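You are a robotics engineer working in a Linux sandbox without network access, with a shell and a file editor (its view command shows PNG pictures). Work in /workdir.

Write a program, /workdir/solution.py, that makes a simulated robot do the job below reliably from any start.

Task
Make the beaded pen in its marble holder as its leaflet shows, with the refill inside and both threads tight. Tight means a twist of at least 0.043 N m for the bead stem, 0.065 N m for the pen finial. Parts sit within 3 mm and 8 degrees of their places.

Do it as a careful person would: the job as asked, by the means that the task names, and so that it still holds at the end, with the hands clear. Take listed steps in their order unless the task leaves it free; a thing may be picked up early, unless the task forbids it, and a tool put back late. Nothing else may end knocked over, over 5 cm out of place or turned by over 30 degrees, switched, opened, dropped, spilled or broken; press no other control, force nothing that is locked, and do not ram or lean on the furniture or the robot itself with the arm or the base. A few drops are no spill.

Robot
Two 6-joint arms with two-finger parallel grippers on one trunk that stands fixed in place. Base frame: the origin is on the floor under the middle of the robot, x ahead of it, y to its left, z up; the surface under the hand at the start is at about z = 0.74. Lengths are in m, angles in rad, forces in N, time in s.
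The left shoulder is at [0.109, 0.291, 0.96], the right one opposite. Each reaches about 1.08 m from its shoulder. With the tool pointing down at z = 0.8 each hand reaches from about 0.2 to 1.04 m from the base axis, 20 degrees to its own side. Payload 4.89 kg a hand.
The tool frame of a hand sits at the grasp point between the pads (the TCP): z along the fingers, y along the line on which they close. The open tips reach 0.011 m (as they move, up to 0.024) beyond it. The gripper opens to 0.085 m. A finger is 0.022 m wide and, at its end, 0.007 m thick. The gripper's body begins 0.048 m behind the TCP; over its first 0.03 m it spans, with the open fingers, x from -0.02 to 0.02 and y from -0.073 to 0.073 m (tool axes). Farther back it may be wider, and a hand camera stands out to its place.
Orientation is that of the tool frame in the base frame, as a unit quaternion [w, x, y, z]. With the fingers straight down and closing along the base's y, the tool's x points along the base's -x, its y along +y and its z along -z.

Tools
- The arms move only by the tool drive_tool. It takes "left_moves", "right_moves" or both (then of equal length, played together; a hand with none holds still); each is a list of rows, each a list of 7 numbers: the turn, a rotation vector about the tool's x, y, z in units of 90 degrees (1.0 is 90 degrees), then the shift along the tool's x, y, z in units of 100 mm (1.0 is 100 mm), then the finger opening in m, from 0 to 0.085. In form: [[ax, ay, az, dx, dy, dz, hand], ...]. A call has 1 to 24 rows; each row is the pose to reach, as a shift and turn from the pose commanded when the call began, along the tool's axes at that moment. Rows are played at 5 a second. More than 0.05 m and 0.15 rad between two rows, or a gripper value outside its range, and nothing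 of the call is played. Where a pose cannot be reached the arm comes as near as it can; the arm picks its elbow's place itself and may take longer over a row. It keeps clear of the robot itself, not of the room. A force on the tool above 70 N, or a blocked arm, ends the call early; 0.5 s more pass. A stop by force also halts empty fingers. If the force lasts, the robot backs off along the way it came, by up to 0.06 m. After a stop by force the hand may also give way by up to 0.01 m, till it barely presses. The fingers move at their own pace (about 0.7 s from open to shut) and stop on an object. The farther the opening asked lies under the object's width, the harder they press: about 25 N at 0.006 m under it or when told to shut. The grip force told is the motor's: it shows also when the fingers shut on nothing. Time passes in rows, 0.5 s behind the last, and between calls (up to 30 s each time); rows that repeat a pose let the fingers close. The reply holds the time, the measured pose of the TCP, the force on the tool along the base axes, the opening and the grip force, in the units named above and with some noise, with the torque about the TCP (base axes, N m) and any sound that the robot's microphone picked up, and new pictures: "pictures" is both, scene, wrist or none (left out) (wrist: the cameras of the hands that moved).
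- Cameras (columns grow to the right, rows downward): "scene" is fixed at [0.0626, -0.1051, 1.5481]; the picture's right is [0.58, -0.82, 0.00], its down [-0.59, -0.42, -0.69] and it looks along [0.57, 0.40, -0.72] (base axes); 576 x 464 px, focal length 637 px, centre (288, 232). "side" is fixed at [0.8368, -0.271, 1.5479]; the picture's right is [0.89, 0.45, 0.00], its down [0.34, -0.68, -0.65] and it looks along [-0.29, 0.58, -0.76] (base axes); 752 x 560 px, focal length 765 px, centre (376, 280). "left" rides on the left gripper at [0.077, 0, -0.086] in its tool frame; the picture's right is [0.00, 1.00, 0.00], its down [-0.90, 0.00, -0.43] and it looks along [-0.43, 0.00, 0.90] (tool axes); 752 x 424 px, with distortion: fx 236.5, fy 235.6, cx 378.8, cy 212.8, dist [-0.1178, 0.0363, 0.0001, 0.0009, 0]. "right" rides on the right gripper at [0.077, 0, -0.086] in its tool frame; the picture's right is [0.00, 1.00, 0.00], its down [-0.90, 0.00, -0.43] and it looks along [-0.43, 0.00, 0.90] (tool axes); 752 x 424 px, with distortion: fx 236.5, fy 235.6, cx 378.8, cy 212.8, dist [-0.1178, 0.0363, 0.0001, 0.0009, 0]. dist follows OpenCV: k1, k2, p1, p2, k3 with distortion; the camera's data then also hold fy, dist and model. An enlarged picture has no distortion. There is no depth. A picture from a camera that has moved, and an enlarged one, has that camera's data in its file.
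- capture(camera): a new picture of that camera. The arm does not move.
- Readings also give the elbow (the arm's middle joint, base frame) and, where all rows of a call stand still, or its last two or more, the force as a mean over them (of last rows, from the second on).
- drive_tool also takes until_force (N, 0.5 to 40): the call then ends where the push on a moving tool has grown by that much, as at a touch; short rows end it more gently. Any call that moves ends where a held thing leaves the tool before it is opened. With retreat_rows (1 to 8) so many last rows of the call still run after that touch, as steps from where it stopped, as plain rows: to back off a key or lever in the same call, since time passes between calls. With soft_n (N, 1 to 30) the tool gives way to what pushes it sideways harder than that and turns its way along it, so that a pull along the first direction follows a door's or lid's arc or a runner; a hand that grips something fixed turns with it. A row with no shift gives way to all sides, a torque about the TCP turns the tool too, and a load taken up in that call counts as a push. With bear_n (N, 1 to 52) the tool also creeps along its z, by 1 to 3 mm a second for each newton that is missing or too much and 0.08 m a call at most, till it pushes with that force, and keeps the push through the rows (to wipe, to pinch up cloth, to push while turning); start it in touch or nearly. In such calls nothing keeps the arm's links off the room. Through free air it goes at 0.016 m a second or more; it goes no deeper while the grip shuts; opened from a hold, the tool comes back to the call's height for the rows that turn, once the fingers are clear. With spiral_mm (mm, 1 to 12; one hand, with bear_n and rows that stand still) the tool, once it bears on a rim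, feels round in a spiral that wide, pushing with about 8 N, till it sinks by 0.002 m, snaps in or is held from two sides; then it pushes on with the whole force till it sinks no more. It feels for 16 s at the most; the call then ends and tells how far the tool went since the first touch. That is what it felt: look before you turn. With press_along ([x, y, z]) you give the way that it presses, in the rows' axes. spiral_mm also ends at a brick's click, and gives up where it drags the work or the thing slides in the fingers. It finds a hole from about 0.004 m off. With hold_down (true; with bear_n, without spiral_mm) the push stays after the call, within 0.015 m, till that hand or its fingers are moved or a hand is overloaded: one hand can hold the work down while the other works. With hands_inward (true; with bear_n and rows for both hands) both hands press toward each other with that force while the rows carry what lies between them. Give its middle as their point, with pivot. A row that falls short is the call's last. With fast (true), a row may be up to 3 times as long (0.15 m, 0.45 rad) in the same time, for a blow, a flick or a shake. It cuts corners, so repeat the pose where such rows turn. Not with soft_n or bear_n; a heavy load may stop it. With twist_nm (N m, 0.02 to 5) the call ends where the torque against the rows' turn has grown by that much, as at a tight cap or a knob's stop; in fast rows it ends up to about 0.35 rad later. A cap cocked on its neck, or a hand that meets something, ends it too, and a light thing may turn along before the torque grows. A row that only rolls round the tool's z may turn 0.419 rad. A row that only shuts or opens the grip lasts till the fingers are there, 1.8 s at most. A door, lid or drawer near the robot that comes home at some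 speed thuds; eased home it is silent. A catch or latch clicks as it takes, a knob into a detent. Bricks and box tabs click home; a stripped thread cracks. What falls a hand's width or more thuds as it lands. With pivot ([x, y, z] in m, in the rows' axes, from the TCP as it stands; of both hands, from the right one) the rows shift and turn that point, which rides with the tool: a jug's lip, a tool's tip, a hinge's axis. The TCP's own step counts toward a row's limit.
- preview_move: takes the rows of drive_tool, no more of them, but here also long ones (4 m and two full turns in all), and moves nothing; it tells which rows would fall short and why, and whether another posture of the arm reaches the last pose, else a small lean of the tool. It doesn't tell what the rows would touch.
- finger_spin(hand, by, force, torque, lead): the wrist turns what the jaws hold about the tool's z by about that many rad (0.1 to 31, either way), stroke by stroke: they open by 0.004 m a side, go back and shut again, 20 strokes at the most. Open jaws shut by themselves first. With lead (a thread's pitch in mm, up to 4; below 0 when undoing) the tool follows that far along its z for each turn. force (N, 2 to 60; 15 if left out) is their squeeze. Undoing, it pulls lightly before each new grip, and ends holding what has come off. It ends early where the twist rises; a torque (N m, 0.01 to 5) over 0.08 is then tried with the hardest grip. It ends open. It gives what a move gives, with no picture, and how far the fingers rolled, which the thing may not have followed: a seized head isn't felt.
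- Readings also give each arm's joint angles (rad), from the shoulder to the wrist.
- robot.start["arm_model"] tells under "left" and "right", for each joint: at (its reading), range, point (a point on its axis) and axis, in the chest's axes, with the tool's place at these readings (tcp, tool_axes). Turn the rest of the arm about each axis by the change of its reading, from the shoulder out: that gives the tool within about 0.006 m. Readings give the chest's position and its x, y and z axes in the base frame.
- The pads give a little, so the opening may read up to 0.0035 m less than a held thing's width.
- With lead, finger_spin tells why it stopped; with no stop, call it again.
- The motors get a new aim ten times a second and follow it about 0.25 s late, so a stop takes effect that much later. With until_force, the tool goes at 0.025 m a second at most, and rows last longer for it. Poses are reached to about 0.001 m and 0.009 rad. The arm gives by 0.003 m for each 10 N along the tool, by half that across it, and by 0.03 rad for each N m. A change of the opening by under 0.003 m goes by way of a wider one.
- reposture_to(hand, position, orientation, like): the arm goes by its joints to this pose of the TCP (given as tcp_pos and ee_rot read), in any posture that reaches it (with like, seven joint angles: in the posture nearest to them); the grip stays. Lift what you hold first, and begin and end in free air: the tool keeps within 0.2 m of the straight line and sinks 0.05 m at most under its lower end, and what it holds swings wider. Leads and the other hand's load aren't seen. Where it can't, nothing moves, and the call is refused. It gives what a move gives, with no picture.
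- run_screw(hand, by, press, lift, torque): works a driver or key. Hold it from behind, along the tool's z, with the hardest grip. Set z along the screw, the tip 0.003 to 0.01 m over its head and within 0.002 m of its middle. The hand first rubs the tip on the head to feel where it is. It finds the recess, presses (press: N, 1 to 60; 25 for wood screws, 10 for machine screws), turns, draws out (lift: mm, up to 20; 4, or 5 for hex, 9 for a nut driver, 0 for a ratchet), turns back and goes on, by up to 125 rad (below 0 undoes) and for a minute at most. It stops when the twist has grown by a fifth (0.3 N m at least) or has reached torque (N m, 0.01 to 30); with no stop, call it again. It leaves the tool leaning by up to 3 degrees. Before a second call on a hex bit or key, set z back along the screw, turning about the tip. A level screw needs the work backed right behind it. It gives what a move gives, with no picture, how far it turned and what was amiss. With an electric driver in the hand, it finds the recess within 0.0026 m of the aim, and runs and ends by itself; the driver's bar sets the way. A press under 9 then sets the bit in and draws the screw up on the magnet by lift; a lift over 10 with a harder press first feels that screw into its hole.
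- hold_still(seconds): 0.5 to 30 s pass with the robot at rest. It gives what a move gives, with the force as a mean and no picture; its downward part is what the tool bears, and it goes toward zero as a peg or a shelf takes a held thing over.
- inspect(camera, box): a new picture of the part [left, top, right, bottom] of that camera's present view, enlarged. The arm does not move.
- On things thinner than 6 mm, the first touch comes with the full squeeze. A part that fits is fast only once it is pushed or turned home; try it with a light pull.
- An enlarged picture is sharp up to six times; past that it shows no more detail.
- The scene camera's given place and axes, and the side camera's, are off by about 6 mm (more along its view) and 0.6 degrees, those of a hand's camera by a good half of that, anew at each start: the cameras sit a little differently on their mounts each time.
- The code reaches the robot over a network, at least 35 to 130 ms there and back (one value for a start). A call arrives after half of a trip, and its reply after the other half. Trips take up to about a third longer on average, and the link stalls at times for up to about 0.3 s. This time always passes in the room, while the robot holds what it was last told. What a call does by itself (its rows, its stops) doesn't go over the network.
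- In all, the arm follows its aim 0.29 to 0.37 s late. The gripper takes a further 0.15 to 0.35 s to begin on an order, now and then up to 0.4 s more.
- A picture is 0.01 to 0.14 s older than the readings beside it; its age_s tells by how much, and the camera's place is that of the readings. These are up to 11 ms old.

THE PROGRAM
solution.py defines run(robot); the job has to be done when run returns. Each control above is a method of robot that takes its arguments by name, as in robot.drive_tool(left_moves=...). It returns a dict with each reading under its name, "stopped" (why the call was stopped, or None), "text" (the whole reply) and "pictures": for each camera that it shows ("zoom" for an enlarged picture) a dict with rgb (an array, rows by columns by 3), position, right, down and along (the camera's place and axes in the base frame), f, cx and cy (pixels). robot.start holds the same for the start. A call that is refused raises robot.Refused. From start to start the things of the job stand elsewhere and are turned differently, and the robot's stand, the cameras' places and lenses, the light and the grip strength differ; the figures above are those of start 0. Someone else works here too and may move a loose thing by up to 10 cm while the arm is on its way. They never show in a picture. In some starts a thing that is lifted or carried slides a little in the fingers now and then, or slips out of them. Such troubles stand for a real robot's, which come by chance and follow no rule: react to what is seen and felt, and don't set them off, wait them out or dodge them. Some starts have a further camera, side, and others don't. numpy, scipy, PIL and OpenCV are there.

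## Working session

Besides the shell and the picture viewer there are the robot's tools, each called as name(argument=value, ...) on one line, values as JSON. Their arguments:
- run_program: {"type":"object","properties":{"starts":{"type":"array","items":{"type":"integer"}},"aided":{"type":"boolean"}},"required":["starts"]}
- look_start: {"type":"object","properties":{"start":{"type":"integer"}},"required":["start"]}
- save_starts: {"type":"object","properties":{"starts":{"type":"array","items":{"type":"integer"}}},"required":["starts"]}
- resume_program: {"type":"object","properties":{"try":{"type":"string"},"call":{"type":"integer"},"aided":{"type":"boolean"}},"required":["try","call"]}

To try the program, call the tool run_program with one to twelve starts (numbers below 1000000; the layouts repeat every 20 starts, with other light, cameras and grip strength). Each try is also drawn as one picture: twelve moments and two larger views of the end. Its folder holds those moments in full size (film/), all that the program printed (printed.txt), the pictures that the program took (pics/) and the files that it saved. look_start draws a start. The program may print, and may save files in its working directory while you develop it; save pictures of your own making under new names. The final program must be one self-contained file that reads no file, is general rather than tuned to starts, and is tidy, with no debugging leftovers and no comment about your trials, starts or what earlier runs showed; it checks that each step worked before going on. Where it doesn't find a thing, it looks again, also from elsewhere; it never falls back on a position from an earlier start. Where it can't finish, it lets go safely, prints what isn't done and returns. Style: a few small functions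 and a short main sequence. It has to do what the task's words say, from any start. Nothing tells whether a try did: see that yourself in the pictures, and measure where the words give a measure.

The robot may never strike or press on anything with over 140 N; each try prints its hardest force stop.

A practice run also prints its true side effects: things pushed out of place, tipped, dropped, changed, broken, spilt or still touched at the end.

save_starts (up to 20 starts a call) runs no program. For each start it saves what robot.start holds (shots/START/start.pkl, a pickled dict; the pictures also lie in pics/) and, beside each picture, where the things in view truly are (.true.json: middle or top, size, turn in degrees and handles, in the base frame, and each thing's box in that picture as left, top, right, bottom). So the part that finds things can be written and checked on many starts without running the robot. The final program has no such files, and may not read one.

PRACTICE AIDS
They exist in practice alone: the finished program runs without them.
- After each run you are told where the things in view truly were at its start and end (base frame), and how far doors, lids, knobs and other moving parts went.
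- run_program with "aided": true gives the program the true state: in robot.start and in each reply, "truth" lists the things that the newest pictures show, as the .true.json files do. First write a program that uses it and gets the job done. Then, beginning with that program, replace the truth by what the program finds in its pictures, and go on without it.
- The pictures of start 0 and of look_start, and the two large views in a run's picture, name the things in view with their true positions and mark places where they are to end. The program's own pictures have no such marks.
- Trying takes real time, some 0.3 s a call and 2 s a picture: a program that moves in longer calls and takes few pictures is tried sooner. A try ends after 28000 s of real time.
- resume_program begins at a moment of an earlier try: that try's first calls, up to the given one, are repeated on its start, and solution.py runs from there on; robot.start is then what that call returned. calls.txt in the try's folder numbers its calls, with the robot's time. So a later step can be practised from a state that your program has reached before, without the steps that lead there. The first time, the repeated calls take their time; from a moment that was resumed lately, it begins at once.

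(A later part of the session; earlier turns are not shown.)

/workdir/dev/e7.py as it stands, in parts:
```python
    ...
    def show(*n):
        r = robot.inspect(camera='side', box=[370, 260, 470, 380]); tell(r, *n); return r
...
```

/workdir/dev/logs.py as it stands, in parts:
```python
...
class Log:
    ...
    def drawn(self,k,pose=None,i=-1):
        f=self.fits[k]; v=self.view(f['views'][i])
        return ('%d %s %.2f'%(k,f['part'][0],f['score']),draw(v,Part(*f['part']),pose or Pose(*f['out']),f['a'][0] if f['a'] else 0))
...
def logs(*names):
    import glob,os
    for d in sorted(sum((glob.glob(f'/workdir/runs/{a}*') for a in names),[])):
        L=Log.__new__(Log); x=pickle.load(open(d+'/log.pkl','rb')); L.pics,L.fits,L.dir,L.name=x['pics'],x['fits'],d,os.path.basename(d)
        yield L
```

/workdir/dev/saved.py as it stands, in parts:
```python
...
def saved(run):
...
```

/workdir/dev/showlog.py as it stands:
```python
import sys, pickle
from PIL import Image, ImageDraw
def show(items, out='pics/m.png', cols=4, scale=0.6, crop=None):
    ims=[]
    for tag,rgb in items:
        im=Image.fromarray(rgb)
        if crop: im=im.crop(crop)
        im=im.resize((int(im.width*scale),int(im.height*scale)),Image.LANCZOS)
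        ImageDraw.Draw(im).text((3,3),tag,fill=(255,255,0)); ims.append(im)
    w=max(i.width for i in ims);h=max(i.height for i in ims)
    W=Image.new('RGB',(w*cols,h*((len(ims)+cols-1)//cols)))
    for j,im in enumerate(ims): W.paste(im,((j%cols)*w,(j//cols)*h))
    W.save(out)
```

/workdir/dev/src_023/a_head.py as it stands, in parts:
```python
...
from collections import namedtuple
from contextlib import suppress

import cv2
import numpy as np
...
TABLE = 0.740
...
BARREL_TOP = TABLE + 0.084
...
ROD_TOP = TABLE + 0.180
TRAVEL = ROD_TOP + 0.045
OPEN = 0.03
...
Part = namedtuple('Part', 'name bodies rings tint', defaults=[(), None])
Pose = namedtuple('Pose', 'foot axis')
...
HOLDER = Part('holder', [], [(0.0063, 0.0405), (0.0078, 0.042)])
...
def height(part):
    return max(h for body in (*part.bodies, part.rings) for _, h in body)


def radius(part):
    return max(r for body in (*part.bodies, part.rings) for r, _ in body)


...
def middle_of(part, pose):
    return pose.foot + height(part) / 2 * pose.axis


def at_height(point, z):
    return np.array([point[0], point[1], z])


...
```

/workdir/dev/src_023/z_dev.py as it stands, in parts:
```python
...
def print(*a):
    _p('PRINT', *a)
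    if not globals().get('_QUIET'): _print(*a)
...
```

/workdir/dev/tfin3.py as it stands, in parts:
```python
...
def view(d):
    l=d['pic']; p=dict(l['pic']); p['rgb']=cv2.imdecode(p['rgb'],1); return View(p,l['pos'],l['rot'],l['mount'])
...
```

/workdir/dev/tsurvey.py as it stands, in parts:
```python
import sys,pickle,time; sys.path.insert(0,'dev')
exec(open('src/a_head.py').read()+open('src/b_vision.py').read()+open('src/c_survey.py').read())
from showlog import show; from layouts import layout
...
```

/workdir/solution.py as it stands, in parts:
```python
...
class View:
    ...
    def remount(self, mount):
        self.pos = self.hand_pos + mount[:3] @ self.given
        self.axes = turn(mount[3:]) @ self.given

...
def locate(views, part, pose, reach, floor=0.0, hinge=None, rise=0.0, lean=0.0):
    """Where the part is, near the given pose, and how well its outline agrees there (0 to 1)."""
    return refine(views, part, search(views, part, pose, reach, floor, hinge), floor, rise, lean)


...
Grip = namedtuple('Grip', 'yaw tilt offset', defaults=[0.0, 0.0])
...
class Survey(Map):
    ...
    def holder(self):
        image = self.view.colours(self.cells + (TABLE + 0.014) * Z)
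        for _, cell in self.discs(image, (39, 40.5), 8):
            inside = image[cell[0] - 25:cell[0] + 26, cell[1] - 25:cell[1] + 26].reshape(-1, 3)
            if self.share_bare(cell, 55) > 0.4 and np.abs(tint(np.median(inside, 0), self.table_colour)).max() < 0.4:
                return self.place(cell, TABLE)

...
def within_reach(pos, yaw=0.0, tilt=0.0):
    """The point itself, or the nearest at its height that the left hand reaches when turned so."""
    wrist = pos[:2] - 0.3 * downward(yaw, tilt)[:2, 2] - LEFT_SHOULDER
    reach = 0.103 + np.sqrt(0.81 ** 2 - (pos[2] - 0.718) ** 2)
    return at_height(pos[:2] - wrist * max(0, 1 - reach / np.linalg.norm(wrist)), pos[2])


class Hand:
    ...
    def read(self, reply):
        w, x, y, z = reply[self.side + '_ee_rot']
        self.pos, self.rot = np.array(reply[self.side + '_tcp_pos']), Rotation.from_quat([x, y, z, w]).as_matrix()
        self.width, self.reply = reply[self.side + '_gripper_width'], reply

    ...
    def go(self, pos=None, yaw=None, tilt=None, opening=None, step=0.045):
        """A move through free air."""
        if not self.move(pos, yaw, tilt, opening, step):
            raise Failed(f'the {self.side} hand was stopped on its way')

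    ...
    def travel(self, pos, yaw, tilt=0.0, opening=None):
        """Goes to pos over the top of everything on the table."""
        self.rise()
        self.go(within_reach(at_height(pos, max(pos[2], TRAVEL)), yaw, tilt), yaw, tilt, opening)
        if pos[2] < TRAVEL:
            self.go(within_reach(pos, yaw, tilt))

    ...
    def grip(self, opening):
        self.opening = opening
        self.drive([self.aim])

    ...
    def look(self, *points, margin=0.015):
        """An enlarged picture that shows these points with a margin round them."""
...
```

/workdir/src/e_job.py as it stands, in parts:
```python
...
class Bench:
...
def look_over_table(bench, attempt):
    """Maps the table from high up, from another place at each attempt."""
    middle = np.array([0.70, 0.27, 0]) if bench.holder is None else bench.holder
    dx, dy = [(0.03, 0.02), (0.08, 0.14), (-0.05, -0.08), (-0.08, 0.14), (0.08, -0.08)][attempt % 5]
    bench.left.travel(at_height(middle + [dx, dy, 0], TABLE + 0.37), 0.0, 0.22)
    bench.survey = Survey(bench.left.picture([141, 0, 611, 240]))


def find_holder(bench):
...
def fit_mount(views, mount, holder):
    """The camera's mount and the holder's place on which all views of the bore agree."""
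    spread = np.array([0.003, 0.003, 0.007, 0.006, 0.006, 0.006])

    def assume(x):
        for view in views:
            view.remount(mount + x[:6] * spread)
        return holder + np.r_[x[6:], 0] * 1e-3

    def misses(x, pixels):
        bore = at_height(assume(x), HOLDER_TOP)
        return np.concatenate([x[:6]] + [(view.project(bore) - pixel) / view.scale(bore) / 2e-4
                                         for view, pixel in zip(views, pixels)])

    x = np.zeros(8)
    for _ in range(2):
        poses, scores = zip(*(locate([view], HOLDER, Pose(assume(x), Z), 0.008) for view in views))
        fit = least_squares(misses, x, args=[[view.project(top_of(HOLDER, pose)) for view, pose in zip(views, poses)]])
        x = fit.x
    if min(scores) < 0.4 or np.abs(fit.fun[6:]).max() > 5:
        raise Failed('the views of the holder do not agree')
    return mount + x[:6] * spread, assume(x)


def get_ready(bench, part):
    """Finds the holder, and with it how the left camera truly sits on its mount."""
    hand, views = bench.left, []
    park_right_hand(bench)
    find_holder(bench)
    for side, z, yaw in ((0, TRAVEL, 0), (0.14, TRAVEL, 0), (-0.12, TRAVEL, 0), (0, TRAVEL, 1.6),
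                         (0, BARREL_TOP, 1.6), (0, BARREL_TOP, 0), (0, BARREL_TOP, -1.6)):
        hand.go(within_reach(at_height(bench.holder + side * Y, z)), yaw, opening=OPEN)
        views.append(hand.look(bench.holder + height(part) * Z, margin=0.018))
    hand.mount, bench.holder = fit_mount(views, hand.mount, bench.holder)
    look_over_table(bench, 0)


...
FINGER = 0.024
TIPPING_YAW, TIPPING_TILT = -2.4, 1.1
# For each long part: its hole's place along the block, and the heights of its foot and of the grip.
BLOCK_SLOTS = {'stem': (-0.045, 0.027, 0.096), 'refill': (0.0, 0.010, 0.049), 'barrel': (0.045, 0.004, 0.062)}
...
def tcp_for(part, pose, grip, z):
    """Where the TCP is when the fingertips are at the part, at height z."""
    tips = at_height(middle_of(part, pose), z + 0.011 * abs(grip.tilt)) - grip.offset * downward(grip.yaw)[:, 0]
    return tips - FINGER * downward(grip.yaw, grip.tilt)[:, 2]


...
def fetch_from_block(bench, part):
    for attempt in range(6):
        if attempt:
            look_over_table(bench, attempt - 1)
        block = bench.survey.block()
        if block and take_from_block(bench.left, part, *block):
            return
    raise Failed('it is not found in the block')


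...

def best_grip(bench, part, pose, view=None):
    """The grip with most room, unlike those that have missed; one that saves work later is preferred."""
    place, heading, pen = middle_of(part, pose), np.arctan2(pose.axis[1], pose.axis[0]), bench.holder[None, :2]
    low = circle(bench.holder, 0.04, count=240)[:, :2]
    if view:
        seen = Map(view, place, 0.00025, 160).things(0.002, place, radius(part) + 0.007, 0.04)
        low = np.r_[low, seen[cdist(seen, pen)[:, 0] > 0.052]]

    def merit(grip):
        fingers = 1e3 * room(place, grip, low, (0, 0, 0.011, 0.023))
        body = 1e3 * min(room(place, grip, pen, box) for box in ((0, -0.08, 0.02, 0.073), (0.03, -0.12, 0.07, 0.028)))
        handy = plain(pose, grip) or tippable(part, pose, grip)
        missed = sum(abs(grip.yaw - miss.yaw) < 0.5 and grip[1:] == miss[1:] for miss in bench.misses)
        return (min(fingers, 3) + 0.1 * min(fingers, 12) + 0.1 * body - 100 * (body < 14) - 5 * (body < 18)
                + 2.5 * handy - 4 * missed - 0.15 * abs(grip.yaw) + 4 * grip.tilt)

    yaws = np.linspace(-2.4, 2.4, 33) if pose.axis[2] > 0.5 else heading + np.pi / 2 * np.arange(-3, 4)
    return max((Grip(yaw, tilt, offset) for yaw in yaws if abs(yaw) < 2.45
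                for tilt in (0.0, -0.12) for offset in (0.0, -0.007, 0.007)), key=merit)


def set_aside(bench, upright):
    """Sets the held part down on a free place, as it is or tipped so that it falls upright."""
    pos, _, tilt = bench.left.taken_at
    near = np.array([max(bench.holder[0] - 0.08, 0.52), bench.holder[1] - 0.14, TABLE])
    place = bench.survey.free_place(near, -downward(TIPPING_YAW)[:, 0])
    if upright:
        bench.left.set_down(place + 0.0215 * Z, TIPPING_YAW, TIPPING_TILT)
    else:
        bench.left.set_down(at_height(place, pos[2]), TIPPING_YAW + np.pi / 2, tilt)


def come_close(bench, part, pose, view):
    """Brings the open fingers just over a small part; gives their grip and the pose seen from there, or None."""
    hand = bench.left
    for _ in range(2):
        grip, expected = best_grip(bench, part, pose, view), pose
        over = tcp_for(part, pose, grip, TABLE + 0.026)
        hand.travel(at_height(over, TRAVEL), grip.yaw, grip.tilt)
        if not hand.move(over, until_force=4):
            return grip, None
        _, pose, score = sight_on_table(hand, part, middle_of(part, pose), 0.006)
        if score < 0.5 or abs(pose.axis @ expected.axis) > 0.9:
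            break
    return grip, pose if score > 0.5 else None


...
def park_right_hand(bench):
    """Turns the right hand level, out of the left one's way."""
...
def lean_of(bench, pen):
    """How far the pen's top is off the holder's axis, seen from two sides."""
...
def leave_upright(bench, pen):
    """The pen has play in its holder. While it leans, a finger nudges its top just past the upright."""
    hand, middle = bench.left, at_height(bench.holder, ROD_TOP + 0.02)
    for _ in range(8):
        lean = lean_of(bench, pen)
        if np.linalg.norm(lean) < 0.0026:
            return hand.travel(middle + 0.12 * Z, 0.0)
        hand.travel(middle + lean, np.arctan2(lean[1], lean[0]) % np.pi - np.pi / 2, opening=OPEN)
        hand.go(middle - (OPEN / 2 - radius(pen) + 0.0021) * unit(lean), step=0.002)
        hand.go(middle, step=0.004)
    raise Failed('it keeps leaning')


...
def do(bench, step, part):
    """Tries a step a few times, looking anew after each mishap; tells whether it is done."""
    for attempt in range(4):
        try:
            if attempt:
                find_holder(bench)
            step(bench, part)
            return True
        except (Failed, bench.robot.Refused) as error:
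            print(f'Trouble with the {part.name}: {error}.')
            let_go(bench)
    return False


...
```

```bash
cd /workdir && cp solution.py dev/solution_026.py && python3 - <<'E'
s=open('src/e_job.py').read()
def rep(a,b):
    global s
    assert s.count(a)==1,a
    s=s.replace(a,b)
rep('''    """Maps the table from high up, from another place at each attempt."""
    middle = np.array([0.70, 0.27, 0]) if bench.holder is None else bench.holder
    dx, dy = [(0.03, 0.02), (0.08, 0.14), (-0.05, -0.08), (-0.08, 0.14), (0.08, -0.08)][attempt % 5]
    bench.left.travel(at_height(middle + [dx, dy, 0], TABLE + 0.37), 0.0, 0.22)
''','''    """Maps the table from high up; each attempt is from another place, and some look out to the far side."""
    middle = np.array([0.70, 0.27, 0]) if bench.holder is None else bench.holder
    dx, dy, tilt = [(0.03, 0.02, 0.22), (-0.03, -0.1, -0.05), (0.08, 0.14, 0.22), (-0.03, 0.14, -0.05),
                    (-0.05, -0.08, 0.22)][attempt % 5]
    bench.left.travel(at_height(middle + [dx, dy, 0], TABLE + 0.37), 0.0, tilt)
''')
rep('''    for _ in range(2):
        poses, scores = zip(*(locate([view], HOLDER, Pose(assume(x), Z), 0.008) for view in views))
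''','''    for reach in (0.02, 0.008, 0.004):
        poses, scores = zip(*(locate([view], HOLDER, Pose(assume(x), Z), reach) for view in views))
''')
rep('''    hand, views = bench.left, []
    park_right_hand(bench)
    find_holder(bench)
    for side, z, yaw in ((0, TRAVEL, 0), (0.14, TRAVEL, 0), (-0.12, TRAVEL, 0), (0, TRAVEL, 1.6),
                         (0, BARREL_TOP, 1.6), (0, BARREL_TOP, 0), (0, BARREL_TOP, -1.6)):
        hand.go(within_reach(at_height(bench.holder + side * Y, z)), yaw, opening=OPEN)
        views.append(hand.look(bench.holder + height(part) * Z, margin=0.018))
    hand.mount, bench.holder = fit_mount(views, hand.mount, bench.holder)
    look_over_table(bench, 0)
''','''    hand, given_mount, views = bench.left, bench.left.mount, []
    park_right_hand(bench)
    find_holder(bench)
    for z, stops in ((TRAVEL, [(0, 0), (0.14, 0), (-0.12, 0), (0, 1.6)]), (BARREL_TOP, [(0, 1.6), (0, 0), (0, -1.6)])):
        for side, yaw in stops:
            hand.go(within_reach(at_height(bench.holder + side * Y, z)), yaw, opening=OPEN)
            views.append(hand.look(bench.holder + height(part) * Z, margin=0.018))
        hand.mount, bench.holder = fit_mount(views, given_mount, bench.holder)
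        hand.wide_view.remount(hand.mount)
    look_over_table(bench, 0)
''')
rep('''TIPPING_YAW, TIPPING_TILT = -2.4, 1.1
''','''TIPPING_YAW, TIPPING_TILT, ASIDE_YAW = -2.4, 1.1, 0.8
''')
rep("TIPPING_YAW + np.pi / 2, tilt)","ASIDE_YAW, tilt)")
rep('''def best_grip(bench, part, pose, view=None):
''','''def grips_for(part, pose):
    """The grips to choose from. For a part beyond the upright hand's reach, the fingers point out to it."""
    def reaches(grip):
        over = tcp_for(part, pose, grip, TABLE + 0.04)
        return np.allclose(within_reach(over, grip.yaw, grip.tilt), over)

    heading = np.arctan2(pose.axis[1], pose.axis[0])
    yaws = np.linspace(-2.4, 2.4, 33) if pose.axis[2] > 0.5 else heading + np.pi / 2 * np.arange(-3, 4)
    ways = product((0.0, -0.12), (0.0, -0.007, 0.007)) if reaches(Grip(0.0)) else [(-0.3, 0.005), (-0.45, 0.006)]
    grips = [Grip(yaw, *way) for way in ways for yaw in yaws if abs(yaw) < 2.45]
    return list(filter(reaches, grips)) or grips


def best_grip(bench, part, pose, view=None):
''')
rep('''    place, heading, pen = middle_of(part, pose), np.arctan2(pose.axis[1], pose.axis[0]), bench.holder[None, :2]
''','''    place, pen = middle_of(part, pose), bench.holder[None, :2]
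''')
rep('''    yaws = np.linspace(-2.4, 2.4, 33) if pose.axis[2] > 0.5 else heading + np.pi / 2 * np.arange(-3, 4)
    return max((Grip(yaw, tilt, offset) for yaw in yaws if abs(yaw) < 2.45
                for tilt in (0.0, -0.12) for offset in (0.0, -0.007, 0.007)), key=merit)
''','''    return max(grips_for(part, pose), key=merit)
''')
rep('''    hand = bench.left
    hand.travel(at_height(place, TRAVEL), best_grip(bench, part, Pose(place, Z)).yaw, opening=OPEN)
''','''    hand, grip = bench.left, best_grip(bench, part, Pose(place, Z))
    hand.travel(at_height(place, TRAVEL), grip.yaw, grip.tilt, OPEN)
''')
rep('''    """The pen has play in its holder. While it leans, a finger nudges its top just past the upright."""
    hand, middle = bench.left, at_height(bench.holder, ROD_TOP + 0.02)
    for _ in range(8):
        lean = lean_of(bench, pen)
        if np.linalg.norm(lean) < 0.0026:
''','''    """The pen has play in its holder. While it leans, a finger nudges its top past the upright.

    Every other nudge goes far enough to shift the pen's tip in the bore too.
    """
    hand, middle = bench.left, at_height(bench.holder, ROD_TOP + 0.02)
    for past in [0.0018, 0.0036] * 4:
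        lean = lean_of(bench, pen)
        if np.linalg.norm(lean) < 0.0024:
''')
rep("radius(pen) + 0.0021)","radius(pen) + past)")
rep('''    for attempt in range(4):
        try:''','''    for attempt in range(6):
        try:''')
open('src/e_job.py','w').write(s)
s=open('src/a_head.py').read()
rep("from contextlib import suppress\n","from contextlib import suppress\nfrom itertools import product\n")
open('src/a_head.py','w').write(s)
E
./build.sh; awk 'length>120' src/[a-y]_*.py
python3 - <<'E'
import sys; sys.path.insert(0,'/workdir/dev')
from saved import *
import time
V=saved('026_start313')[2:9]
nom=np.array([0,-0.0323,-0.1106,0,0,0]); t=time.time()
m,h=fit_mount(V[:4],nom,np.array([0.7296,0.2359,0.74])); print((m-nom)*1e3,h*1e3,time.time()-t)
m,h=fit_mount(V,nom,h); print((m-nom)*1e3,h*1e3,time.time()-t)
rng=np.random.default_rng(0)
for L in logs('023'):
    F=[f for f in L.fits if f['part'][0]=='holder']; ns=sorted({f['views'][0] for f in F if f['by']=='<genexpr>'})
    V=[L.view(n) for n in ns]; true=L.pics[-1]['mount']; a=rng.uniform(0,6.28)
    start=true+np.r_[0.009*np.cos(a),0.009*np.sin(a),rng.normal()*0.006,rng.normal(size=3)*0.005]
    V[0].remount(start); th=np.round(np.array(F[-1]['out'][0])/0.005)*0.005
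    h0=locate([V[0]],HOLDER,Pose(th,Z),0.02)[0].foot
    try:
        m1,h1=fit_mount(V[:4],start,h0); m,h=fit_mount(V,start,h1)
        print(L.name,len(V),(h0-th)[:2]*1e3,(h1-th)[:2]*1e3,(h-th)[:2]*1e3,(m-true)*1e3)
    except Failed as e: print(L.name,e)
E
```

```text
1166 solution.py
[-4.38  3.33  2.75  3.99  3.09  4.39] [735.02 230.67 740.  ] 2.8264544010162354
[-4.79  3.52  2.84  3.29  2.43  4.29] [735.11 230.44 740.  ] 8.244274616241455
023_start200 7 [-6.24 -6.01] [-0.03 -0.03] [ 0.05 -0.1 ] [-0.04 -0.08 -0.04  0.36 -0.16  0.15]
023_start201 7 [-1.95  8.82] [-0.22  0.04] [-0.03 -0.01] [ 0.04 -0.1  -0.06  0.49  0.15 -0.39]
023_start202 7 [-11.83   4.04] [-0.17 -0.52] [-0.17 -0.28] [-0.01 -0.01 -0.   -0.02 -0.07 -0.09]
023_start203 7 [7.05 3.47] [-0.03  0.2 ] [-0.04  0.13] [ 0.02  0.1   0.07 -0.47  0.11  0.27]
023_start204 7 [2.32 8.18] [ 0.03 -0.1 ] [ 0.16 -0.08] [ 0.05  0.05  0.06 -0.23  0.17  0.39]
023_start205 7 [ 4.19 -6.03] [0.09 0.33] [0.11 0.14] [-0.03  0.1   0.06 -0.45 -0.11  0.05]
023_start206 7 [-8.96 -4.15] [-0.18  0.13] [ 0.04 -0.04] [ 0.   -0.05 -0.03  0.18  0.02  0.04]
023_start207 7 [ 7.71 -5.05] [ 0.08 -0.5 ] [ 0.15 -0.26] [-0.    0.03  0.03 -0.12  0.02  0.05]
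023_start208 7 [-0.43 -9.16] [0.25 0.07] [ 0.15 -0.05] [-0.05 -0.13 -0.06  0.59 -0.18  0.11]
023_start209 7 [-1.28  4.2 ] [ 0.02 -0.01] [ 0.06 -0.15] [ 0.07 -0.08 -0.03  0.36  0.23  0.32]
023_start210 7 [-10.36   1.6 ] [-0.1   0.36] [-0.06  0.09] [ 0.03 -0.14 -0.1   0.63  0.1  -0.35]
023_start211 7 [9.23 7.08] [ 0.24 -0.25] [ 0.13 -0.25] [-0.04  0.05  0.01 -0.18 -0.19 -0.1 ]
```

run_program(starts=[313,316,322,328,318,342], aided=true)

```text
start 313: the program ran to its end; ended at 609 s after 355 calls; force stops 0; side effects: none; picture: runs/027_start313/film.png
truly, at the start (base frame, m): pen barrel middle [0.784, 0.431, 0.783], turned -60.0 degrees; ink refill middle [0.745, 0.408, 0.777], turned -60.0 degrees; brass spacer bead middle [0.621, 0.303, 0.744], turned 156.0 degrees; teal clay bead middle [0.619, 0.241, 0.745], turned -60.0 degrees; pink clay bead middle [0.726, 0.124, 0.746], turned 34.0 degrees; daisy clay bead middle [0.586, 0.079, 0.748], turned -122.0 degrees; purple clay bead middle [0.703, 0.042, 0.746], turned -70.0 degrees; white clay bead middle [0.534, 0.02, 0.745], turned 57.0 degrees; brass spacer bead middle [0.803, 0.229, 0.744], turned 34.0 degrees; bead stem middle [0.706, 0.386, 0.818], turned -60.0 degrees; pen finial middle [0.66, 0.204, 0.747], turned 21.0 degrees; earring box middle [0.625, -0.058, 0.749], turned -86.0 degrees; pink mailer left inner wall middle [0.643, -0.143, 0.741], turned to -0.0 degrees (shut 90.0, open 0.0); pink mailer left front ear middle [0.565, -0.214, 0.741], turned to -0.0 degrees (shut 90.0, open 0.0); pink mailer left wall top middle [0.643, -0.174, 0.741], turned to -0.0 degrees (shut 90.0, open 0.0); pink mailer left outer wall middle [0.643, -0.205, 0.741], turned to -0.0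 degrees (shut 90.0, open 0.0)
truly, at the end (base frame, m): pen barrel middle [0.736, 0.23, 0.785], turned -58.0 degrees; ink refill middle [0.735, 0.23, 0.786], turned -39.0 degrees; brass spacer bead middle [0.735, 0.23, 0.84], turned 69.0 degrees; teal clay bead middle [0.735, 0.231, 0.849], turned -132.0 degrees; pink clay bead middle [0.736, 0.231, 0.86], turned -42.0 degrees; daisy clay bead middle [0.735, 0.231, 0.874], turned 157.0 degrees; purple clay bead middle [0.735, 0.231, 0.888], turned -153.0 degrees; white clay bead middle [0.735, 0.231, 0.899], turned -29.0 degrees; brass spacer bead middle [0.736, 0.231, 0.908], turned -42.0 degrees; bead stem middle [0.736, 0.231, 0.869], turned 61.0 degrees; pen finial middle [0.735, 0.231, 0.92], turned 166.0 degrees; pink mailer left front ear middle [0.565, -0.214, 0.741], turned to -0.0 degrees (shut 90.0, open 0.0); pink mailer left outer wall middle [0.643, -0.205, 0.741], turned to -0.0 degrees (shut 90.0, open 0.0); pink mailer left wall top middle [0.643, -0.174, 0.741], turned to -0.0 degrees (shut 90.0, open 0.0); pink mailer front wall middle [0.563, -0.315, 0.741], turned to 0.0 degrees (shut 90.0, open 0.0); pink mailer left inner wall middle [0.643, -0.143, 0.741], turned to -0.0 degrees (shut 90.0, open 0.0)
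truly, parts that move: pink mailer left inner wall turns from 90 (shut) to 0 (open) degrees: -0 at the start, -0 to -0 on the way, -0 at the end; pink mailer left front ear turns from 90 (shut) to 0 (open) degrees: -0 at the start, -0 to -0 on the way, -0 at the end; pink mailer left wall top turns from 90 (shut) to 0 (open) degrees: -0 at the start, -0 to -0 on the way, -0 at the end; pink mailer left outer wall turns from 90 (shut) to 0 (open) degrees: -0 at the start, -0 to -0 on the way, -0 at the end; pink mailer front wall turns from 90 (shut) to 0 (open) degrees: 0 at the start, 0 to 0 on the way, 0 at the end
The pen is made.
sim 609 s, real 1133 s, 77 pictures

start 316: the program ran to its end; ended at 601 s after 347 calls; force stops 0; side effects: none; picture: runs/027_start316/film.png
truly, at the start (base frame, m): pen barrel middle [0.668, 0.403, 0.783], turned -62.0 degrees; ink refill middle [0.629, 0.381, 0.777], turned -62.0 degrees; brass spacer bead middle [0.616, 0.033, 0.744], turned 149.0 degrees; teal clay bead middle [0.664, 0.142, 0.745], turned -142.0 degrees; pink clay bead middle [0.571, 0.153, 0.746], turned -87.0 degrees; daisy clay bead middle [0.566, 0.295, 0.748], turned -83.0 degrees; purple clay bead middle [0.777, 0.099, 0.746], turned -165.0 degrees; white clay bead middle [0.809, 0.152, 0.745], turned 72.0 degrees; brass spacer bead middle [0.561, 0.108, 0.744], turned 115.0 degrees; bead stem middle [0.589, 0.36, 0.818], turned -62.0 degrees; pen finial middle [0.738, 0.153, 0.747], turned 14.0 degrees; pen parts block middle [0.629, 0.381, 0.757], turned -62.0 degrees; earring box middle [0.625, -0.058, 0.749], turned -86.0 degrees; pink mailer left inner wall middle [0.643, -0.143, 0.741], turned to -0.0 degrees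 (shut 90.0, open 0.0); pink mailer left wall top middle [0.643, -0.174, 0.741], turned to -0.0 degrees (shut 90.0, open 0.0); pink mailer left front ear middle [0.565, -0.214, 0.741], turned to -0.0 degrees (shut 90.0, open 0.0)
truly, at the end (base frame, m): pen barrel middle [0.735, 0.23, 0.785], turned -56.0 degrees; ink refill middle [0.736, 0.23, 0.786], turned -55.0 degrees; brass spacer bead middle [0.737, 0.231, 0.908], turned 50.0 degrees; teal clay bead middle [0.736, 0.23, 0.849], turned 138.0 degrees; pink clay bead middle [0.736, 0.23, 0.86], turned -172.0 degrees; daisy clay bead middle [0.736, 0.231, 0.874], turned 175.0 degrees; purple clay bead middle [0.737, 0.231, 0.888], turned 110.0 degrees; white clay bead middle [0.736, 0.231, 0.899], turned -11.0 degrees; brass spacer bead middle [0.736, 0.23, 0.84], turned -143.0 degrees; bead stem middle [0.736, 0.231, 0.869], turned 78.0 degrees; pen finial middle [0.737, 0.231, 0.92], turned -172.0 degrees; pink mailer left front ear middle [0.565, -0.214, 0.741], turned to -0.0 degrees (shut 90.0, open 0.0); pink mailer left outer wall middle [0.643, -0.205, 0.741], turned to -0.0 degrees (shut 90.0, open 0.0); pink mailer front wall middle [0.563, -0.315, 0.741], turned to 0.0 degrees (shut 90.0, open 0.0); pink mailer left wall top middle [0.643, -0.174, 0.741], turned to -0.0 degrees (shut 90.0, open 0.0); pink mailer left inner wall middle [0.643, -0.143, 0.741], turned to -0.0 degrees (shut 90.0, open 0.0)
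truly, parts that move: pink mailer left inner wall turns from 90 (shut) to 0 (open) degrees: -0 at the start, -0 to -0 on the way, -0 at the end; pink mailer left wall top turns from 90 (shut) to 0 (open) degrees: -0 at the start, -0 to -0 on the way, -0 at the end; pink mailer left front ear turns from 90 (shut) to 0 (open) degrees: -0 at the start, -0 to -0 on the way, -0 at the end; pink mailer left outer wall turns from 90 (shut) to 0 (open) degrees: -0 at the start, -0 to -0 on the way, -0 at the end; pink mailer front wall turns from 90 (shut) to 0 (open) degrees: 0 at the start, 0 to 0 on the way, 0 at the end
The pen is made.
sim 601 s, real 1097 s, 75 pictures

start 322: the program ran to its end; ended at 607 s after 362 calls; force stops 0; side effects: none; picture: runs/027_start322/film.png
truly, at the start (base frame, m): pen barrel middle [0.798, 0.332, 0.783], turned -93.0 degrees; ink refill middle [0.754, 0.334, 0.777], turned -93.0 degrees; brass spacer bead middle [0.764, 0.188, 0.744], turned -82.0 degrees; teal clay bead middle [0.898, 0.096, 0.745], turned -131.0 degrees; pink clay bead middle [0.728, 0.059, 0.746], turned 1.0 degrees; daisy clay bead middle [0.655, 0.188, 0.748], turned 96.0 degrees; purple clay bead middle [0.887, 0.478, 0.746], turned -36.0 degrees; white clay bead middle [0.917, 0.186, 0.745], turned -151.0 degrees; brass spacer bead middle [0.821, 0.041, 0.744], turned 47.0 degrees; bead stem middle [0.709, 0.337, 0.818], turned -93.0 degrees; pen finial middle [0.767, 0.253, 0.747], turned 148.0 degrees; earring box middle [0.725, -0.058, 0.749], turned -86.0 degrees; pink mailer left front ear middle [0.665, -0.215, 0.741], turned to -0.0 degrees (shut 90.0, open 0.0); pink mailer left inner wall middle [0.743, -0.143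, 0.741], turned to -0.0 degrees (shut 90.0, open 0.0); pink mailer left wall top middle [0.743, -0.174, 0.741], turned to -0.0 degrees (shut 90.0, open 0.0); pen parts block middle [0.754, 0.334, 0.757], turned -93.0 degrees
truly, at the end (base frame, m): pen barrel middle [0.835, 0.23, 0.785], turned -91.0 degrees; ink refill middle [0.836, 0.23, 0.786], turned -96.0 degrees; brass spacer bead middle [0.836, 0.231, 0.908], turned -178.0 degrees; teal clay bead middle [0.836, 0.23, 0.849], turned 143.0 degrees; pink clay bead middle [0.836, 0.23, 0.86], turned -88.0 degrees; daisy clay bead middle [0.836, 0.231, 0.874], turned 2.0 degrees; purple clay bead middle [0.836, 0.231, 0.888], turned -130.0 degrees; white clay bead middle [0.836, 0.231, 0.899], turned 119.0 degrees; brass spacer bead middle [0.836, 0.23, 0.84], turned -50.0 degrees; bead stem middle [0.836, 0.23, 0.869], turned 17.0 degrees; pen finial middle [0.836, 0.231, 0.92], turned -69.0 degrees; pink mailer left front ear middle [0.665, -0.215, 0.741], turned to -0.0 degrees (shut 90.0, open 0.0); pink mailer front wall middle [0.663, -0.315, 0.741], turned to 0.0 degrees (shut 90.0, open 0.0); marble pen holder middle [0.835, 0.23, 0.761], turned -90.0 degrees; pink mailer left outer wall middle [0.743, -0.205, 0.741], turned to -0.0 degrees (shut 90.0, open 0.0); pink mailer left wall top middle [0.743, -0.174, 0.741], turned to -0.0 degrees (shut 90.0, open 0.0)
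truly, parts that move: pink mailer left front ear turns from 90 (shut) to 0 (open) degrees: -0 at the start, -0 to -0 on the way, -0 at the end; pink mailer left inner wall turns from 90 (shut) to 0 (open) degrees: -0 at the start, -0 to -0 on the way, -0 at the end; pink mailer left wall top turns from 90 (shut) to 0 (open) degrees: -0 at the start, -0 to -0 on the way, -0 at the end; pink mailer front wall turns from 90 (shut) to 0 (open) degrees: 0 at the start, 0 to 0 on the way, 0 at the end; pink mailer left outer wall turns from 90 (shut) to 0 (open) degrees: -0 at the start, -0 to -0 on the way, -0 at the end
The pen is made.
sim 607 s, real 1188 s, 75 pictures

start 328: the program ran to its end; ended at 596 s after 359 calls; force stops 0; side effects: none; picture: runs/027_start328/film.png
truly, at the start (base frame, m): pen barrel middle [0.545, 0.374, 0.783], turned -82.0 degrees; ink refill middle [0.501, 0.368, 0.777], turned -82.0 degrees; brass spacer bead middle [0.439, 0.102, 0.744], turned -54.0 degrees; teal clay bead middle [0.655, 0.027, 0.745], turned -51.0 degrees; pink clay bead middle [0.713, -0.035, 0.746], turned -110.0 degrees; daisy clay bead middle [0.595, 0.16, 0.748], turned 93.0 degrees; purple clay bead middle [0.528, 0.113, 0.746], turned 74.0 degrees; white clay bead middle [0.489, 0.038, 0.745], turned 157.0 degrees; brass spacer bead middle [0.424, 0.16, 0.744], turned 41.0 degrees; bead stem middle [0.456, 0.362, 0.818], turned -82.0 degrees; pen finial middle [0.45, 0.028, 0.747], turned 78.0 degrees; pendant box middle [0.585, -0.058, 0.749], turned -86.0 degrees; earring box middle [0.475, -0.058, 0.749], turned -86.0 degrees; pink mailer left inner wall middle [0.493, -0.143, 0.741], turned to -0.0 degrees (shut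 90.0, open 0.0); pink mailer left wall top middle [0.493, -0.174, 0.741], turned to -0.0 degrees (shut 90.0, open 0.0); pink mailer left back ear middle [0.571, -0.214, 0.741], turned to 0.0 degrees (shut 90.0, open 0.0)
truly, at the end (base frame, m): pen barrel middle [0.585, 0.229, 0.785], turned -76.0 degrees; ink refill middle [0.586, 0.228, 0.786], turned -73.0 degrees; brass spacer bead middle [0.585, 0.23, 0.908], turned -140.0 degrees; teal clay bead middle [0.585, 0.229, 0.849], turned -122.0 degrees; pink clay bead middle [0.585, 0.229, 0.86], turned 167.0 degrees; daisy clay bead middle [0.585, 0.229, 0.874], turned 3.0 degrees; purple clay bead middle [0.585, 0.23, 0.888], turned -11.0 degrees; white clay bead middle [0.585, 0.23, 0.899], turned 28.0 degrees; brass spacer bead middle [0.585, 0.229, 0.84], turned -34.0 degrees; bead stem middle [0.585, 0.229, 0.869], turned 71.0 degrees; pen finial middle [0.585, 0.229, 0.92], turned -143.0 degrees; pink mailer left back ear middle [0.571, -0.214, 0.741], turned to 0.0 degrees (shut 90.0, open 0.0); pink mailer left outer wall middle [0.493, -0.205, 0.741], turned to -0.0 degrees (shut 90.0, open 0.0); pink mailer left wall top middle [0.493, -0.174, 0.741], turned to -0.0 degrees (shut 90.0, open 0.0); pink mailer left lid wing middle [0.653, -0.221, 0.741], turned to 0.0 degrees (shut 90.0, open 0.0); pink mailer back wall middle [0.573, -0.315, 0.741], turned to -0.0 degrees (shut 90.0, open 0.0)
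truly, parts that move: pink mailer left inner wall turns from 90 (shut) to 0 (open) degrees: -0 at the start, -0 to -0 on the way, -0 at the end; pink mailer left wall top turns from 90 (shut) to 0 (open) degrees: -0 at the start, -0 to -0 on the way, -0 at the end; pink mailer left back ear turns from 90 (shut) to 0 (open) degrees: 0 at the start, 0 to 0 on the way, 0 at the end; pink mailer left outer wall turns from 90 (shut) to 0 (open) degrees: -0 at the start, -0 to -0 on the way, -0 at the end; pink mailer left lid wing turns from 90 (shut) to 0 (open) degrees: 0 at the start, 0 to 0 on the way, 0 at the end; pink mailer back wall turns from 90 (shut) to 0 (open) degrees: -0 at the start, -0 to -0 on the way, -0 at the end
The pen is made.
sim 596 s, real 1149 s, 77 pictures

start 318: the program ran to its end; ended at 585 s after 339 calls; force stops 0; side effects: none; picture: runs/027_start318/film.png
truly, at the start (base frame, m): pen barrel middle [0.681, 0.337, 0.783], turned -80.0 degrees; ink refill middle [0.637, 0.329, 0.777], turned -80.0 degrees; brass spacer bead middle [0.74, 0.299, 0.744], turned -170.0 degrees; teal clay bead middle [0.492, 0.35, 0.745], turned 162.0 degrees; pink clay bead middle [0.559, 0.164, 0.746], turned 40.0 degrees; daisy clay bead middle [0.473, 0.166, 0.748], turned -13.0 degrees; purple clay bead middle [0.673, 0.076, 0.746], turned 153.0 degrees; white clay bead middle [0.568, 0.078, 0.745], turned 61.0 degrees; brass spacer bead middle [0.62, 0.063, 0.744], turned 157.0 degrees; bead stem middle [0.592, 0.321, 0.818], turned -80.0 degrees; pen finial middle [0.523, 0.261, 0.747], turned -46.0 degrees; pen parts block middle [0.637, 0.329, 0.757], turned -80.0 degrees; earring box middle [0.525, -0.058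, 0.749], turned -86.0 degrees; pendant box middle [0.635, -0.058, 0.749], turned -86.0 degrees; pink mailer left inner wall middle [0.543, -0.143, 0.741], turned to -0.0 degrees (shut 90.0, open 0.0); marble pen holder middle [0.635, 0.23, 0.761], turned -90.0 degrees
truly, at the end (base frame, m): pen barrel middle [0.635, 0.23, 0.785], turned -78.0 degrees; ink refill middle [0.635, 0.231, 0.786], turned -74.0 degrees; brass spacer bead middle [0.635, 0.231, 0.908], turned -98.0 degrees; teal clay bead middle [0.635, 0.231, 0.849], turned 81.0 degrees; pink clay bead middle [0.635, 0.23, 0.86], turned -38.0 degrees; daisy clay bead middle [0.635, 0.23, 0.874], turned -98.0 degrees; purple clay bead middle [0.635, 0.231, 0.888], turned 64.0 degrees; white clay bead middle [0.635, 0.231, 0.899], turned -31.0 degrees; brass spacer bead middle [0.635, 0.231, 0.84], turned 71.0 degrees; bead stem middle [0.635, 0.231, 0.869], turned 68.0 degrees; pen finial middle [0.636, 0.231, 0.92], turned 41.0 degrees; pink mailer left outer wall middle [0.543, -0.205, 0.741], turned to -0.0 degrees (shut 90.0, open 0.0); pink mailer left wall top middle [0.543, -0.174, 0.741], turned to -0.0 degrees (shut 90.0, open 0.0); pink mailer left back ear middle [0.621, -0.214, 0.741], turned to 0.0 degrees (shut 90.0, open 0.0); pink mailer left inner wall middle [0.543, -0.143, 0.741], turned to -0.0 degrees (shut 90.0, open 0.0); pink mailer left front ear middle [0.465, -0.214, 0.741], turned to -0.0 degrees (shut 90.0, open 0.0)
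truly, parts that move: pink mailer left inner wall turns from 90 (shut) to 0 (open) degrees: -0 at the start, -0 to -0 on the way, -0 at the end; pink mailer left outer wall turns from 90 (shut) to 0 (open) degrees: -0 at the start, -0 to -0 on the way, -0 at the end; pink mailer left wall top turns from 90 (shut) to 0 (open) degrees: -0 at the start, -0 to -0 on the way, -0 at the end; pink mailer left back ear turns from 90 (shut) to 0 (open) degrees: 0 at the start, 0 to 0 on the way, 0 at the end; pink mailer left front ear turns from 90 (shut) to 0 (open) degrees: -0 at the start, -0 to -0 on the way, -0 at the end
The pen is made.
sim 585 s, real 1053 s, 75 pictures

start 342: the program ran to its end; ended at 487 s after 284 calls; force stops 0; side effects: none; picture: runs/027_start342/film.png
truly, at the start (base frame, m): pen barrel middle [0.798, 0.332, 0.783], turned -93.0 degrees; ink refill middle [0.754, 0.334, 0.777], turned -93.0 degrees; brass spacer bead middle [0.764, 0.188, 0.744], turned -82.0 degrees; teal clay bead middle [0.898, 0.096, 0.745], turned -131.0 degrees; pink clay bead middle [0.728, 0.059, 0.746], turned 1.0 degrees; daisy clay bead middle [0.655, 0.188, 0.748], turned 96.0 degrees; purple clay bead middle [0.887, 0.478, 0.746], turned -36.0 degrees; white clay bead middle [0.917, 0.187, 0.745], turned -151.0 degrees; brass spacer bead middle [0.821, 0.041, 0.744], turned 47.0 degrees; bead stem middle [0.709, 0.337, 0.818], turned -93.0 degrees; pen finial middle [0.767, 0.253, 0.747], turned 148.0 degrees; earring box middle [0.725, -0.058, 0.749], turned -86.0 degrees; pink mailer left front ear middle [0.665, -0.214, 0.741], turned to -0.0 degrees (shut 90.0, open 0.0); pink mailer left inner wall middle [0.743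, -0.143, 0.741], turned to -0.0 degrees (shut 90.0, open 0.0); pink mailer left wall top middle [0.743, -0.174, 0.741], turned to -0.0 degrees (shut 90.0, open 0.0); pink mailer left outer wall middle [0.743, -0.205, 0.741], turned to -0.0 degrees (shut 90.0, open 0.0)
truly, at the end (base frame, m): pen barrel middle [0.835, 0.23, 0.785], turned -92.0 degrees; ink refill middle [0.835, 0.231, 0.786], turned -89.0 degrees; brass spacer bead middle [0.764, 0.188, 0.744], turned -82.0 degrees; teal clay bead middle [0.898, 0.096, 0.745], turned -131.0 degrees; pink clay bead middle [0.728, 0.059, 0.746], turned 1.0 degrees; daisy clay bead middle [0.655, 0.188, 0.748], turned 96.0 degrees; purple clay bead middle [0.887, 0.478, 0.746], turned -36.0 degrees; white clay bead middle [0.917, 0.187, 0.745], turned -151.0 degrees; brass spacer bead middle [0.821, 0.041, 0.744], turned 47.0 degrees; bead stem middle [0.903, 0.344, 0.744], turned -96.0 degrees; pen finial middle [0.767, 0.253, 0.747], turned 148.0 degrees; pen parts block middle [0.753, 0.334, 0.757], turned -93.0 degrees; marble pen holder middle [0.835, 0.23, 0.761], turned -90.0 degrees; pink mailer left front ear middle [0.665, -0.214, 0.741], turned to -0.0 degrees (shut 90.0, open 0.0); pink mailer front wall middle [0.663, -0.315, 0.741], turned to 0.0 degrees (shut 90.0, open 0.0); pink mailer left outer wall middle [0.743, -0.205, 0.741], turned to -0.0 degrees (shut 90.0, open 0.0)
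truly, parts that move: pink mailer left front ear turns from 90 (shut) to 0 (open) degrees: -0 at the start, -0 to -0 on the way, -0 at the end; pink mailer left inner wall turns from 90 (shut) to 0 (open) degrees: -0 at the start, -0 to -0 on the way, -0 at the end; pink mailer left wall top turns from 90 (shut) to 0 (open) degrees: -0 at the start, -0 to -0 on the way, -0 at the end; pink mailer left outer wall turns from 90 (shut) to 0 (open) degrees: -0 at the start, -0 to -0 on the way, -0 at the end; pink mailer front wall turns from 90 (shut) to 0 (open) degrees: 0 at the start, 0 to 0 on the way, 0 at the end
Trouble with the stem: the left hand was stopped on its way.
Trouble with the stem: it is not found in the block.
Trouble with the stem: it is not found in the block.
Trouble with the stem: it is not found in the block.
Trouble with the stem: it is not found in the block.
Trouble with the stem: it is not found in the block.
Not done, these are not in place: stem, brass bead, teal bead, pink bead, daisy bead, purple bead, white bead, brass bead, finial, finished pen.
sim 487 s, real 721 s, 90 pictures
```

```bash
cd /workdir && f=runs/027_start342/trace.txt; n=$(grep -n "Trouble with the stem" $f | head -1 | cut -d: -f1); sed -n "$((n-24)),$((n+12))p" $f | cut -c1-250
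```

```text
 104.0    #62 drive l 5 [709.9 337.7 964.5] F [-0.3, 0.4, 0.1] Tz 0.02 -0.01 w 0.0298 g 0.1 
 105.1    #63 drive l 2 [708.8 337.1 907.4] F [-0.2, 0.0, -0.4] Tz 0.02 -0.01 w 0.0298 g 0.1 
 105.1 FIT 44 pic [20] stem score 0.80 moved [-1.  -0.5  0. ] foot [707.6 336.6 767. ] top [707.6 336.6 870. ] lean 0.0 truth [0.708, 0.337, 0.818] 0 [0.767, 0.87]
 108.5    #65 drive l 2 [708.6 336.4 860.5] F [-1.0, 0.3, -0.6] Tz -0.02 0.03 w 0.0298 g 0.1 
 108.5 FIT 45 pic [21] stem score 0.84 moved [0.2 0.  0. ] foot [707.8 336.6 767. ] top [707.8 336.6 870. ] lean 0.0 truth [0.708, 0.337, 0.818] 0 [0.767, 0.87]
 109.8    #67 drive l 1 [708.6 336.4 860.6] F [0.8, -0.1, -0.3] Tz -0.01 0.0 w 0.0298 g 0.1 
 111.2    #68 drive l 1 [707.6 336.8 860.6] F [0.1, 0.1, -0.2] Tz -0.02 0.02 w 0.0028 g 20.6 
 112.5    #69 drive l 3 [708.4 336.5 894. ] F [0.1, 0.4, -0.3] Tz 0.02 -0.02 w 0.0028 g 18.1 
 112.5 <take stem -> True
 113.8    #70 drive l 3 [708.8 335.5 965.2] F [0.0, 0.1, -0.1] Tz -0.04 -0.01 w 0.0028 g 20.8 
 117.6    #71 drive l 15 [835.5 232.  966. ] F [0.2, -0.2, 1.1] Tz 0.02 0.01 w 0.0028 g 21.1 
 118.6    #72 drive l 1 [835.8 231.1 943.9] F [0.0, 0.6, 0.6] Tz -0.02 -0.03 w 0.0028 g 21.3 
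 118.6 FIT 46 pic [22] barrel score 0.39 moved [ 1.6 -2.2  0. ] foot [836.6 227.9 740. ] top [832.7 234.2 823.7] lean 5.0 truth [0.835, 0.23, 0.785] 0 [0.746, 0.824]
 121.6    #74 drive r 10 [753.7 159.2 865.1] F [-0.1, -0.2, -0.7] Tz 0.04 0.0 w 0.0404 g 0.1 
 122.8    #75 drive r 2 [795.4 194.1 813.3] F [-0.1, 0.8, -0.3] Tz 0.01 0.02 w 0.0404 g 0.1 
 125.3    #76 drive r 5 [828.2 224.8 804.4] F [0.1, -0.3, -0.4] Tz 0.02 -0.01 w 0.0404 g 0.0 
 126.3    #77 drive r 1 [827.7 224.  804.5] F [-0.9, 0.1, 0.1] Tz -0.02 0.01 w 0.0404 g 0.0 
 127.8    #78 drive r 1 [827.8 223.9 804.7] F [-0.1, 0.2, 1.2] Tz -0.01 -0.01 w 0.0115 g 25.3 
 128.8    #79 drive l 1 [836.  231.2 965.6] F [-0.1, -1.0, -0.2] Tz -0.05 0.02 w 0.0028 g 20.4 
 129.7    #80 drive l 1 [834.8 230.6 965.8] F [-1.0, -0.5, -0.5] Tz 0.01 0.02 w 0.0028 g 21.3 
 130.7    #81 drive l 1 [834.9 230.6 943.6] F [-1.1, -0.2, 4.5] Tz 0.0 0.01 w 0.0028 g 20.8 
 130.7 FIT 47 pic [23] barrel score 0.43 moved [-1.4 -0.2 -0. ] foot [833.6 229.9 740. ] top [836.8 228.9 823.9] lean 2.3 truth [0.835, 0.23, 0.785] 0 [0.746, 0.824]
 130.7 FIT 48 pic [24] stem score 0.39 moved [-1.5  2.4 -0. ] foot [833.2 233.6 850. ] top [832.9 233.3 953. ] lean 0.3 truth [0.835, 0.231, 0.875] 4 [0.823, 0.927]
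 132.4    #84 drive l 2 [836.6 228.4 926.8] F [-1.7, 0.8, 13.7] Tz -0.01 0.03 w 0.0028 g 21.2 
 132.4 PRINT Trouble with the stem: the left hand was stopped on its way.
 133.6    #85 drive l 2 [835.4 228.1 958. ] F [1.0, -0.8, 0.7] Tz -0.04 0.0 w 0.0028 g 21.0 
 134.9    #86 drive l 1 [835.4 228.1 958.1] F [-0.4, -0.4, 0.6] Tz -0.01 -0.03 w 0.0299 g 0.0 
 136.5    #87 drive r 1 [827.7 223.7 804.7] F [0.1, -0.6, 1.1] Tz -0.06 0.01 w 0.0404 g 0.0 
 138.1    #88 drive r 4 [775.6 179.7 818.4] F [0.1, 0.2, -0.3] Tz -0.03 -0.01 w 0.0404 g 0.1 
 141.0    #89 drive r 11 [ 561.4 -219.3  996.5] F [0.1, -0.4, 0.2] Tz 0.03 -0.02 w 0.0404 g 0.0 
 141.0 <let_go -> 
 145.2    #90 drive l 17 [ 791.5  263.7 1109.2] F [0.1, 0.1, -0.4] Tz 0.0 0.0 w 0.0299 g 0.1 
 145.2 <look_over_table -> 
 151.1    #92 drive l 4 [835.8 231.2 964.8] F [1.0, -0.6, 0.2] Tz 0.01 0.01 w 0.0299 g 0.1 
 151.1 FIT 49 pic [26] holder score 0.71 moved [12.2 -0.9  0. ] foot [848.6 229.4 740. ] top [848.6 229.4 782. ] lean 0.0 truth [0.835, 0.23, 0.761] 0 [0.74, 0.782]
 153.5    #94 drive l 4 [709.6 336.1 964.3] F [-0.5, 0.1, 0.2] Tz -0.02 0.0 w 0.0299 g 0.0 
 154.7    #95 drive l 2 [709.4 337.3 908.4] F [-0.7, 0.5, -0.2] Tz 0.01 0.03 w 0.0299 g 0.1 
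```

```bash
cd /workdir && python3 - <<'E'
import sys; sys.path.insert(0,'/workdir/dev')
from logs import *
L=Log('027_start342')
for n in range(21,27):
    l=L.pics[n]; print(n,l['pos']*1e3,[(t['centre'],t['tilt'],t['foot_top_z']) for t in l['truth'] if 'stem' in t['name']])
show([L.drawn(k) for k in (46,47,48)],cols=3,scale=0.6)
# slides of held parts in all aided logs
import collections
for L in logs('01[4-9]','02[0-7]'):
    out=[]
    for f in L.fits:
        if f['by']=='sight_held':
            v=L.pics[f['views'][0]]; name=f['part'][0]; key=name.split()[0]
            T=[t for t in v['truth'] if key in t['name'] and 'centre' in t]
            if not T: continue
            g=np.array(f['guess'][0]); t=min(T,key=lambda t:np.linalg.norm(np.array(t['centre'])-g))
            d=(g[2]+height(Part(*f['part']))/2-t['centre'][2])*1e3
            if abs(d)>1.4: out.append('%s %.0f (%.2f)'%(key,d,f['score']))
    if out: print(L.name,out)
E
```

```text
21 [708.6 336.4 860.5] [([0.708, 0.337, 0.818], 0, [0.767, 0.87])]
22 [835.8 231.1 943.9] [([0.836, 0.231, 0.875], 5, [0.823, 0.927])]
23 [834.9 230.6 943.6] [([0.835, 0.231, 0.875], 4, [0.823, 0.927])]
24 [834.9 230.6 943.6] [([0.835, 0.231, 0.875], 4, [0.823, 0.927])]
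25 [ 791.5  263.7 1109.2] [([0.903, 0.344, 0.744], 93, [0.732, 0.756])]
26 [835.8 231.2 964.8] [([0.903, 0.344, 0.744], 93, [0.732, 0.756])]
019_start16 ['pink -2 (0.74)']
020_start15 ['barrel 2 (0.85)']
020_start6 ['brass 2 (0.79)']
021_start27 ['brass 2 (0.73)']
021_start42 ['pink -3 (0.73)']Traceback (most recent call last):
  File "<stdin>", line 9, in <module>
  File "/workdir/dev/logs.py", line 24, in logs
    L=Log.__new__(Log); x=pickle.load(open(d+'/log.pkl','rb')); L.pics,L.fits,L.dir,L.name=x['pics'],x['fits'],d,os.path.basename(d)
                                      ~~~~^^^^^^^^^^^^^^^^^^^
FileNotFoundError: [Errno 2] No such file or directory: '/workdir/runs/026_start312/log.pkl'
```

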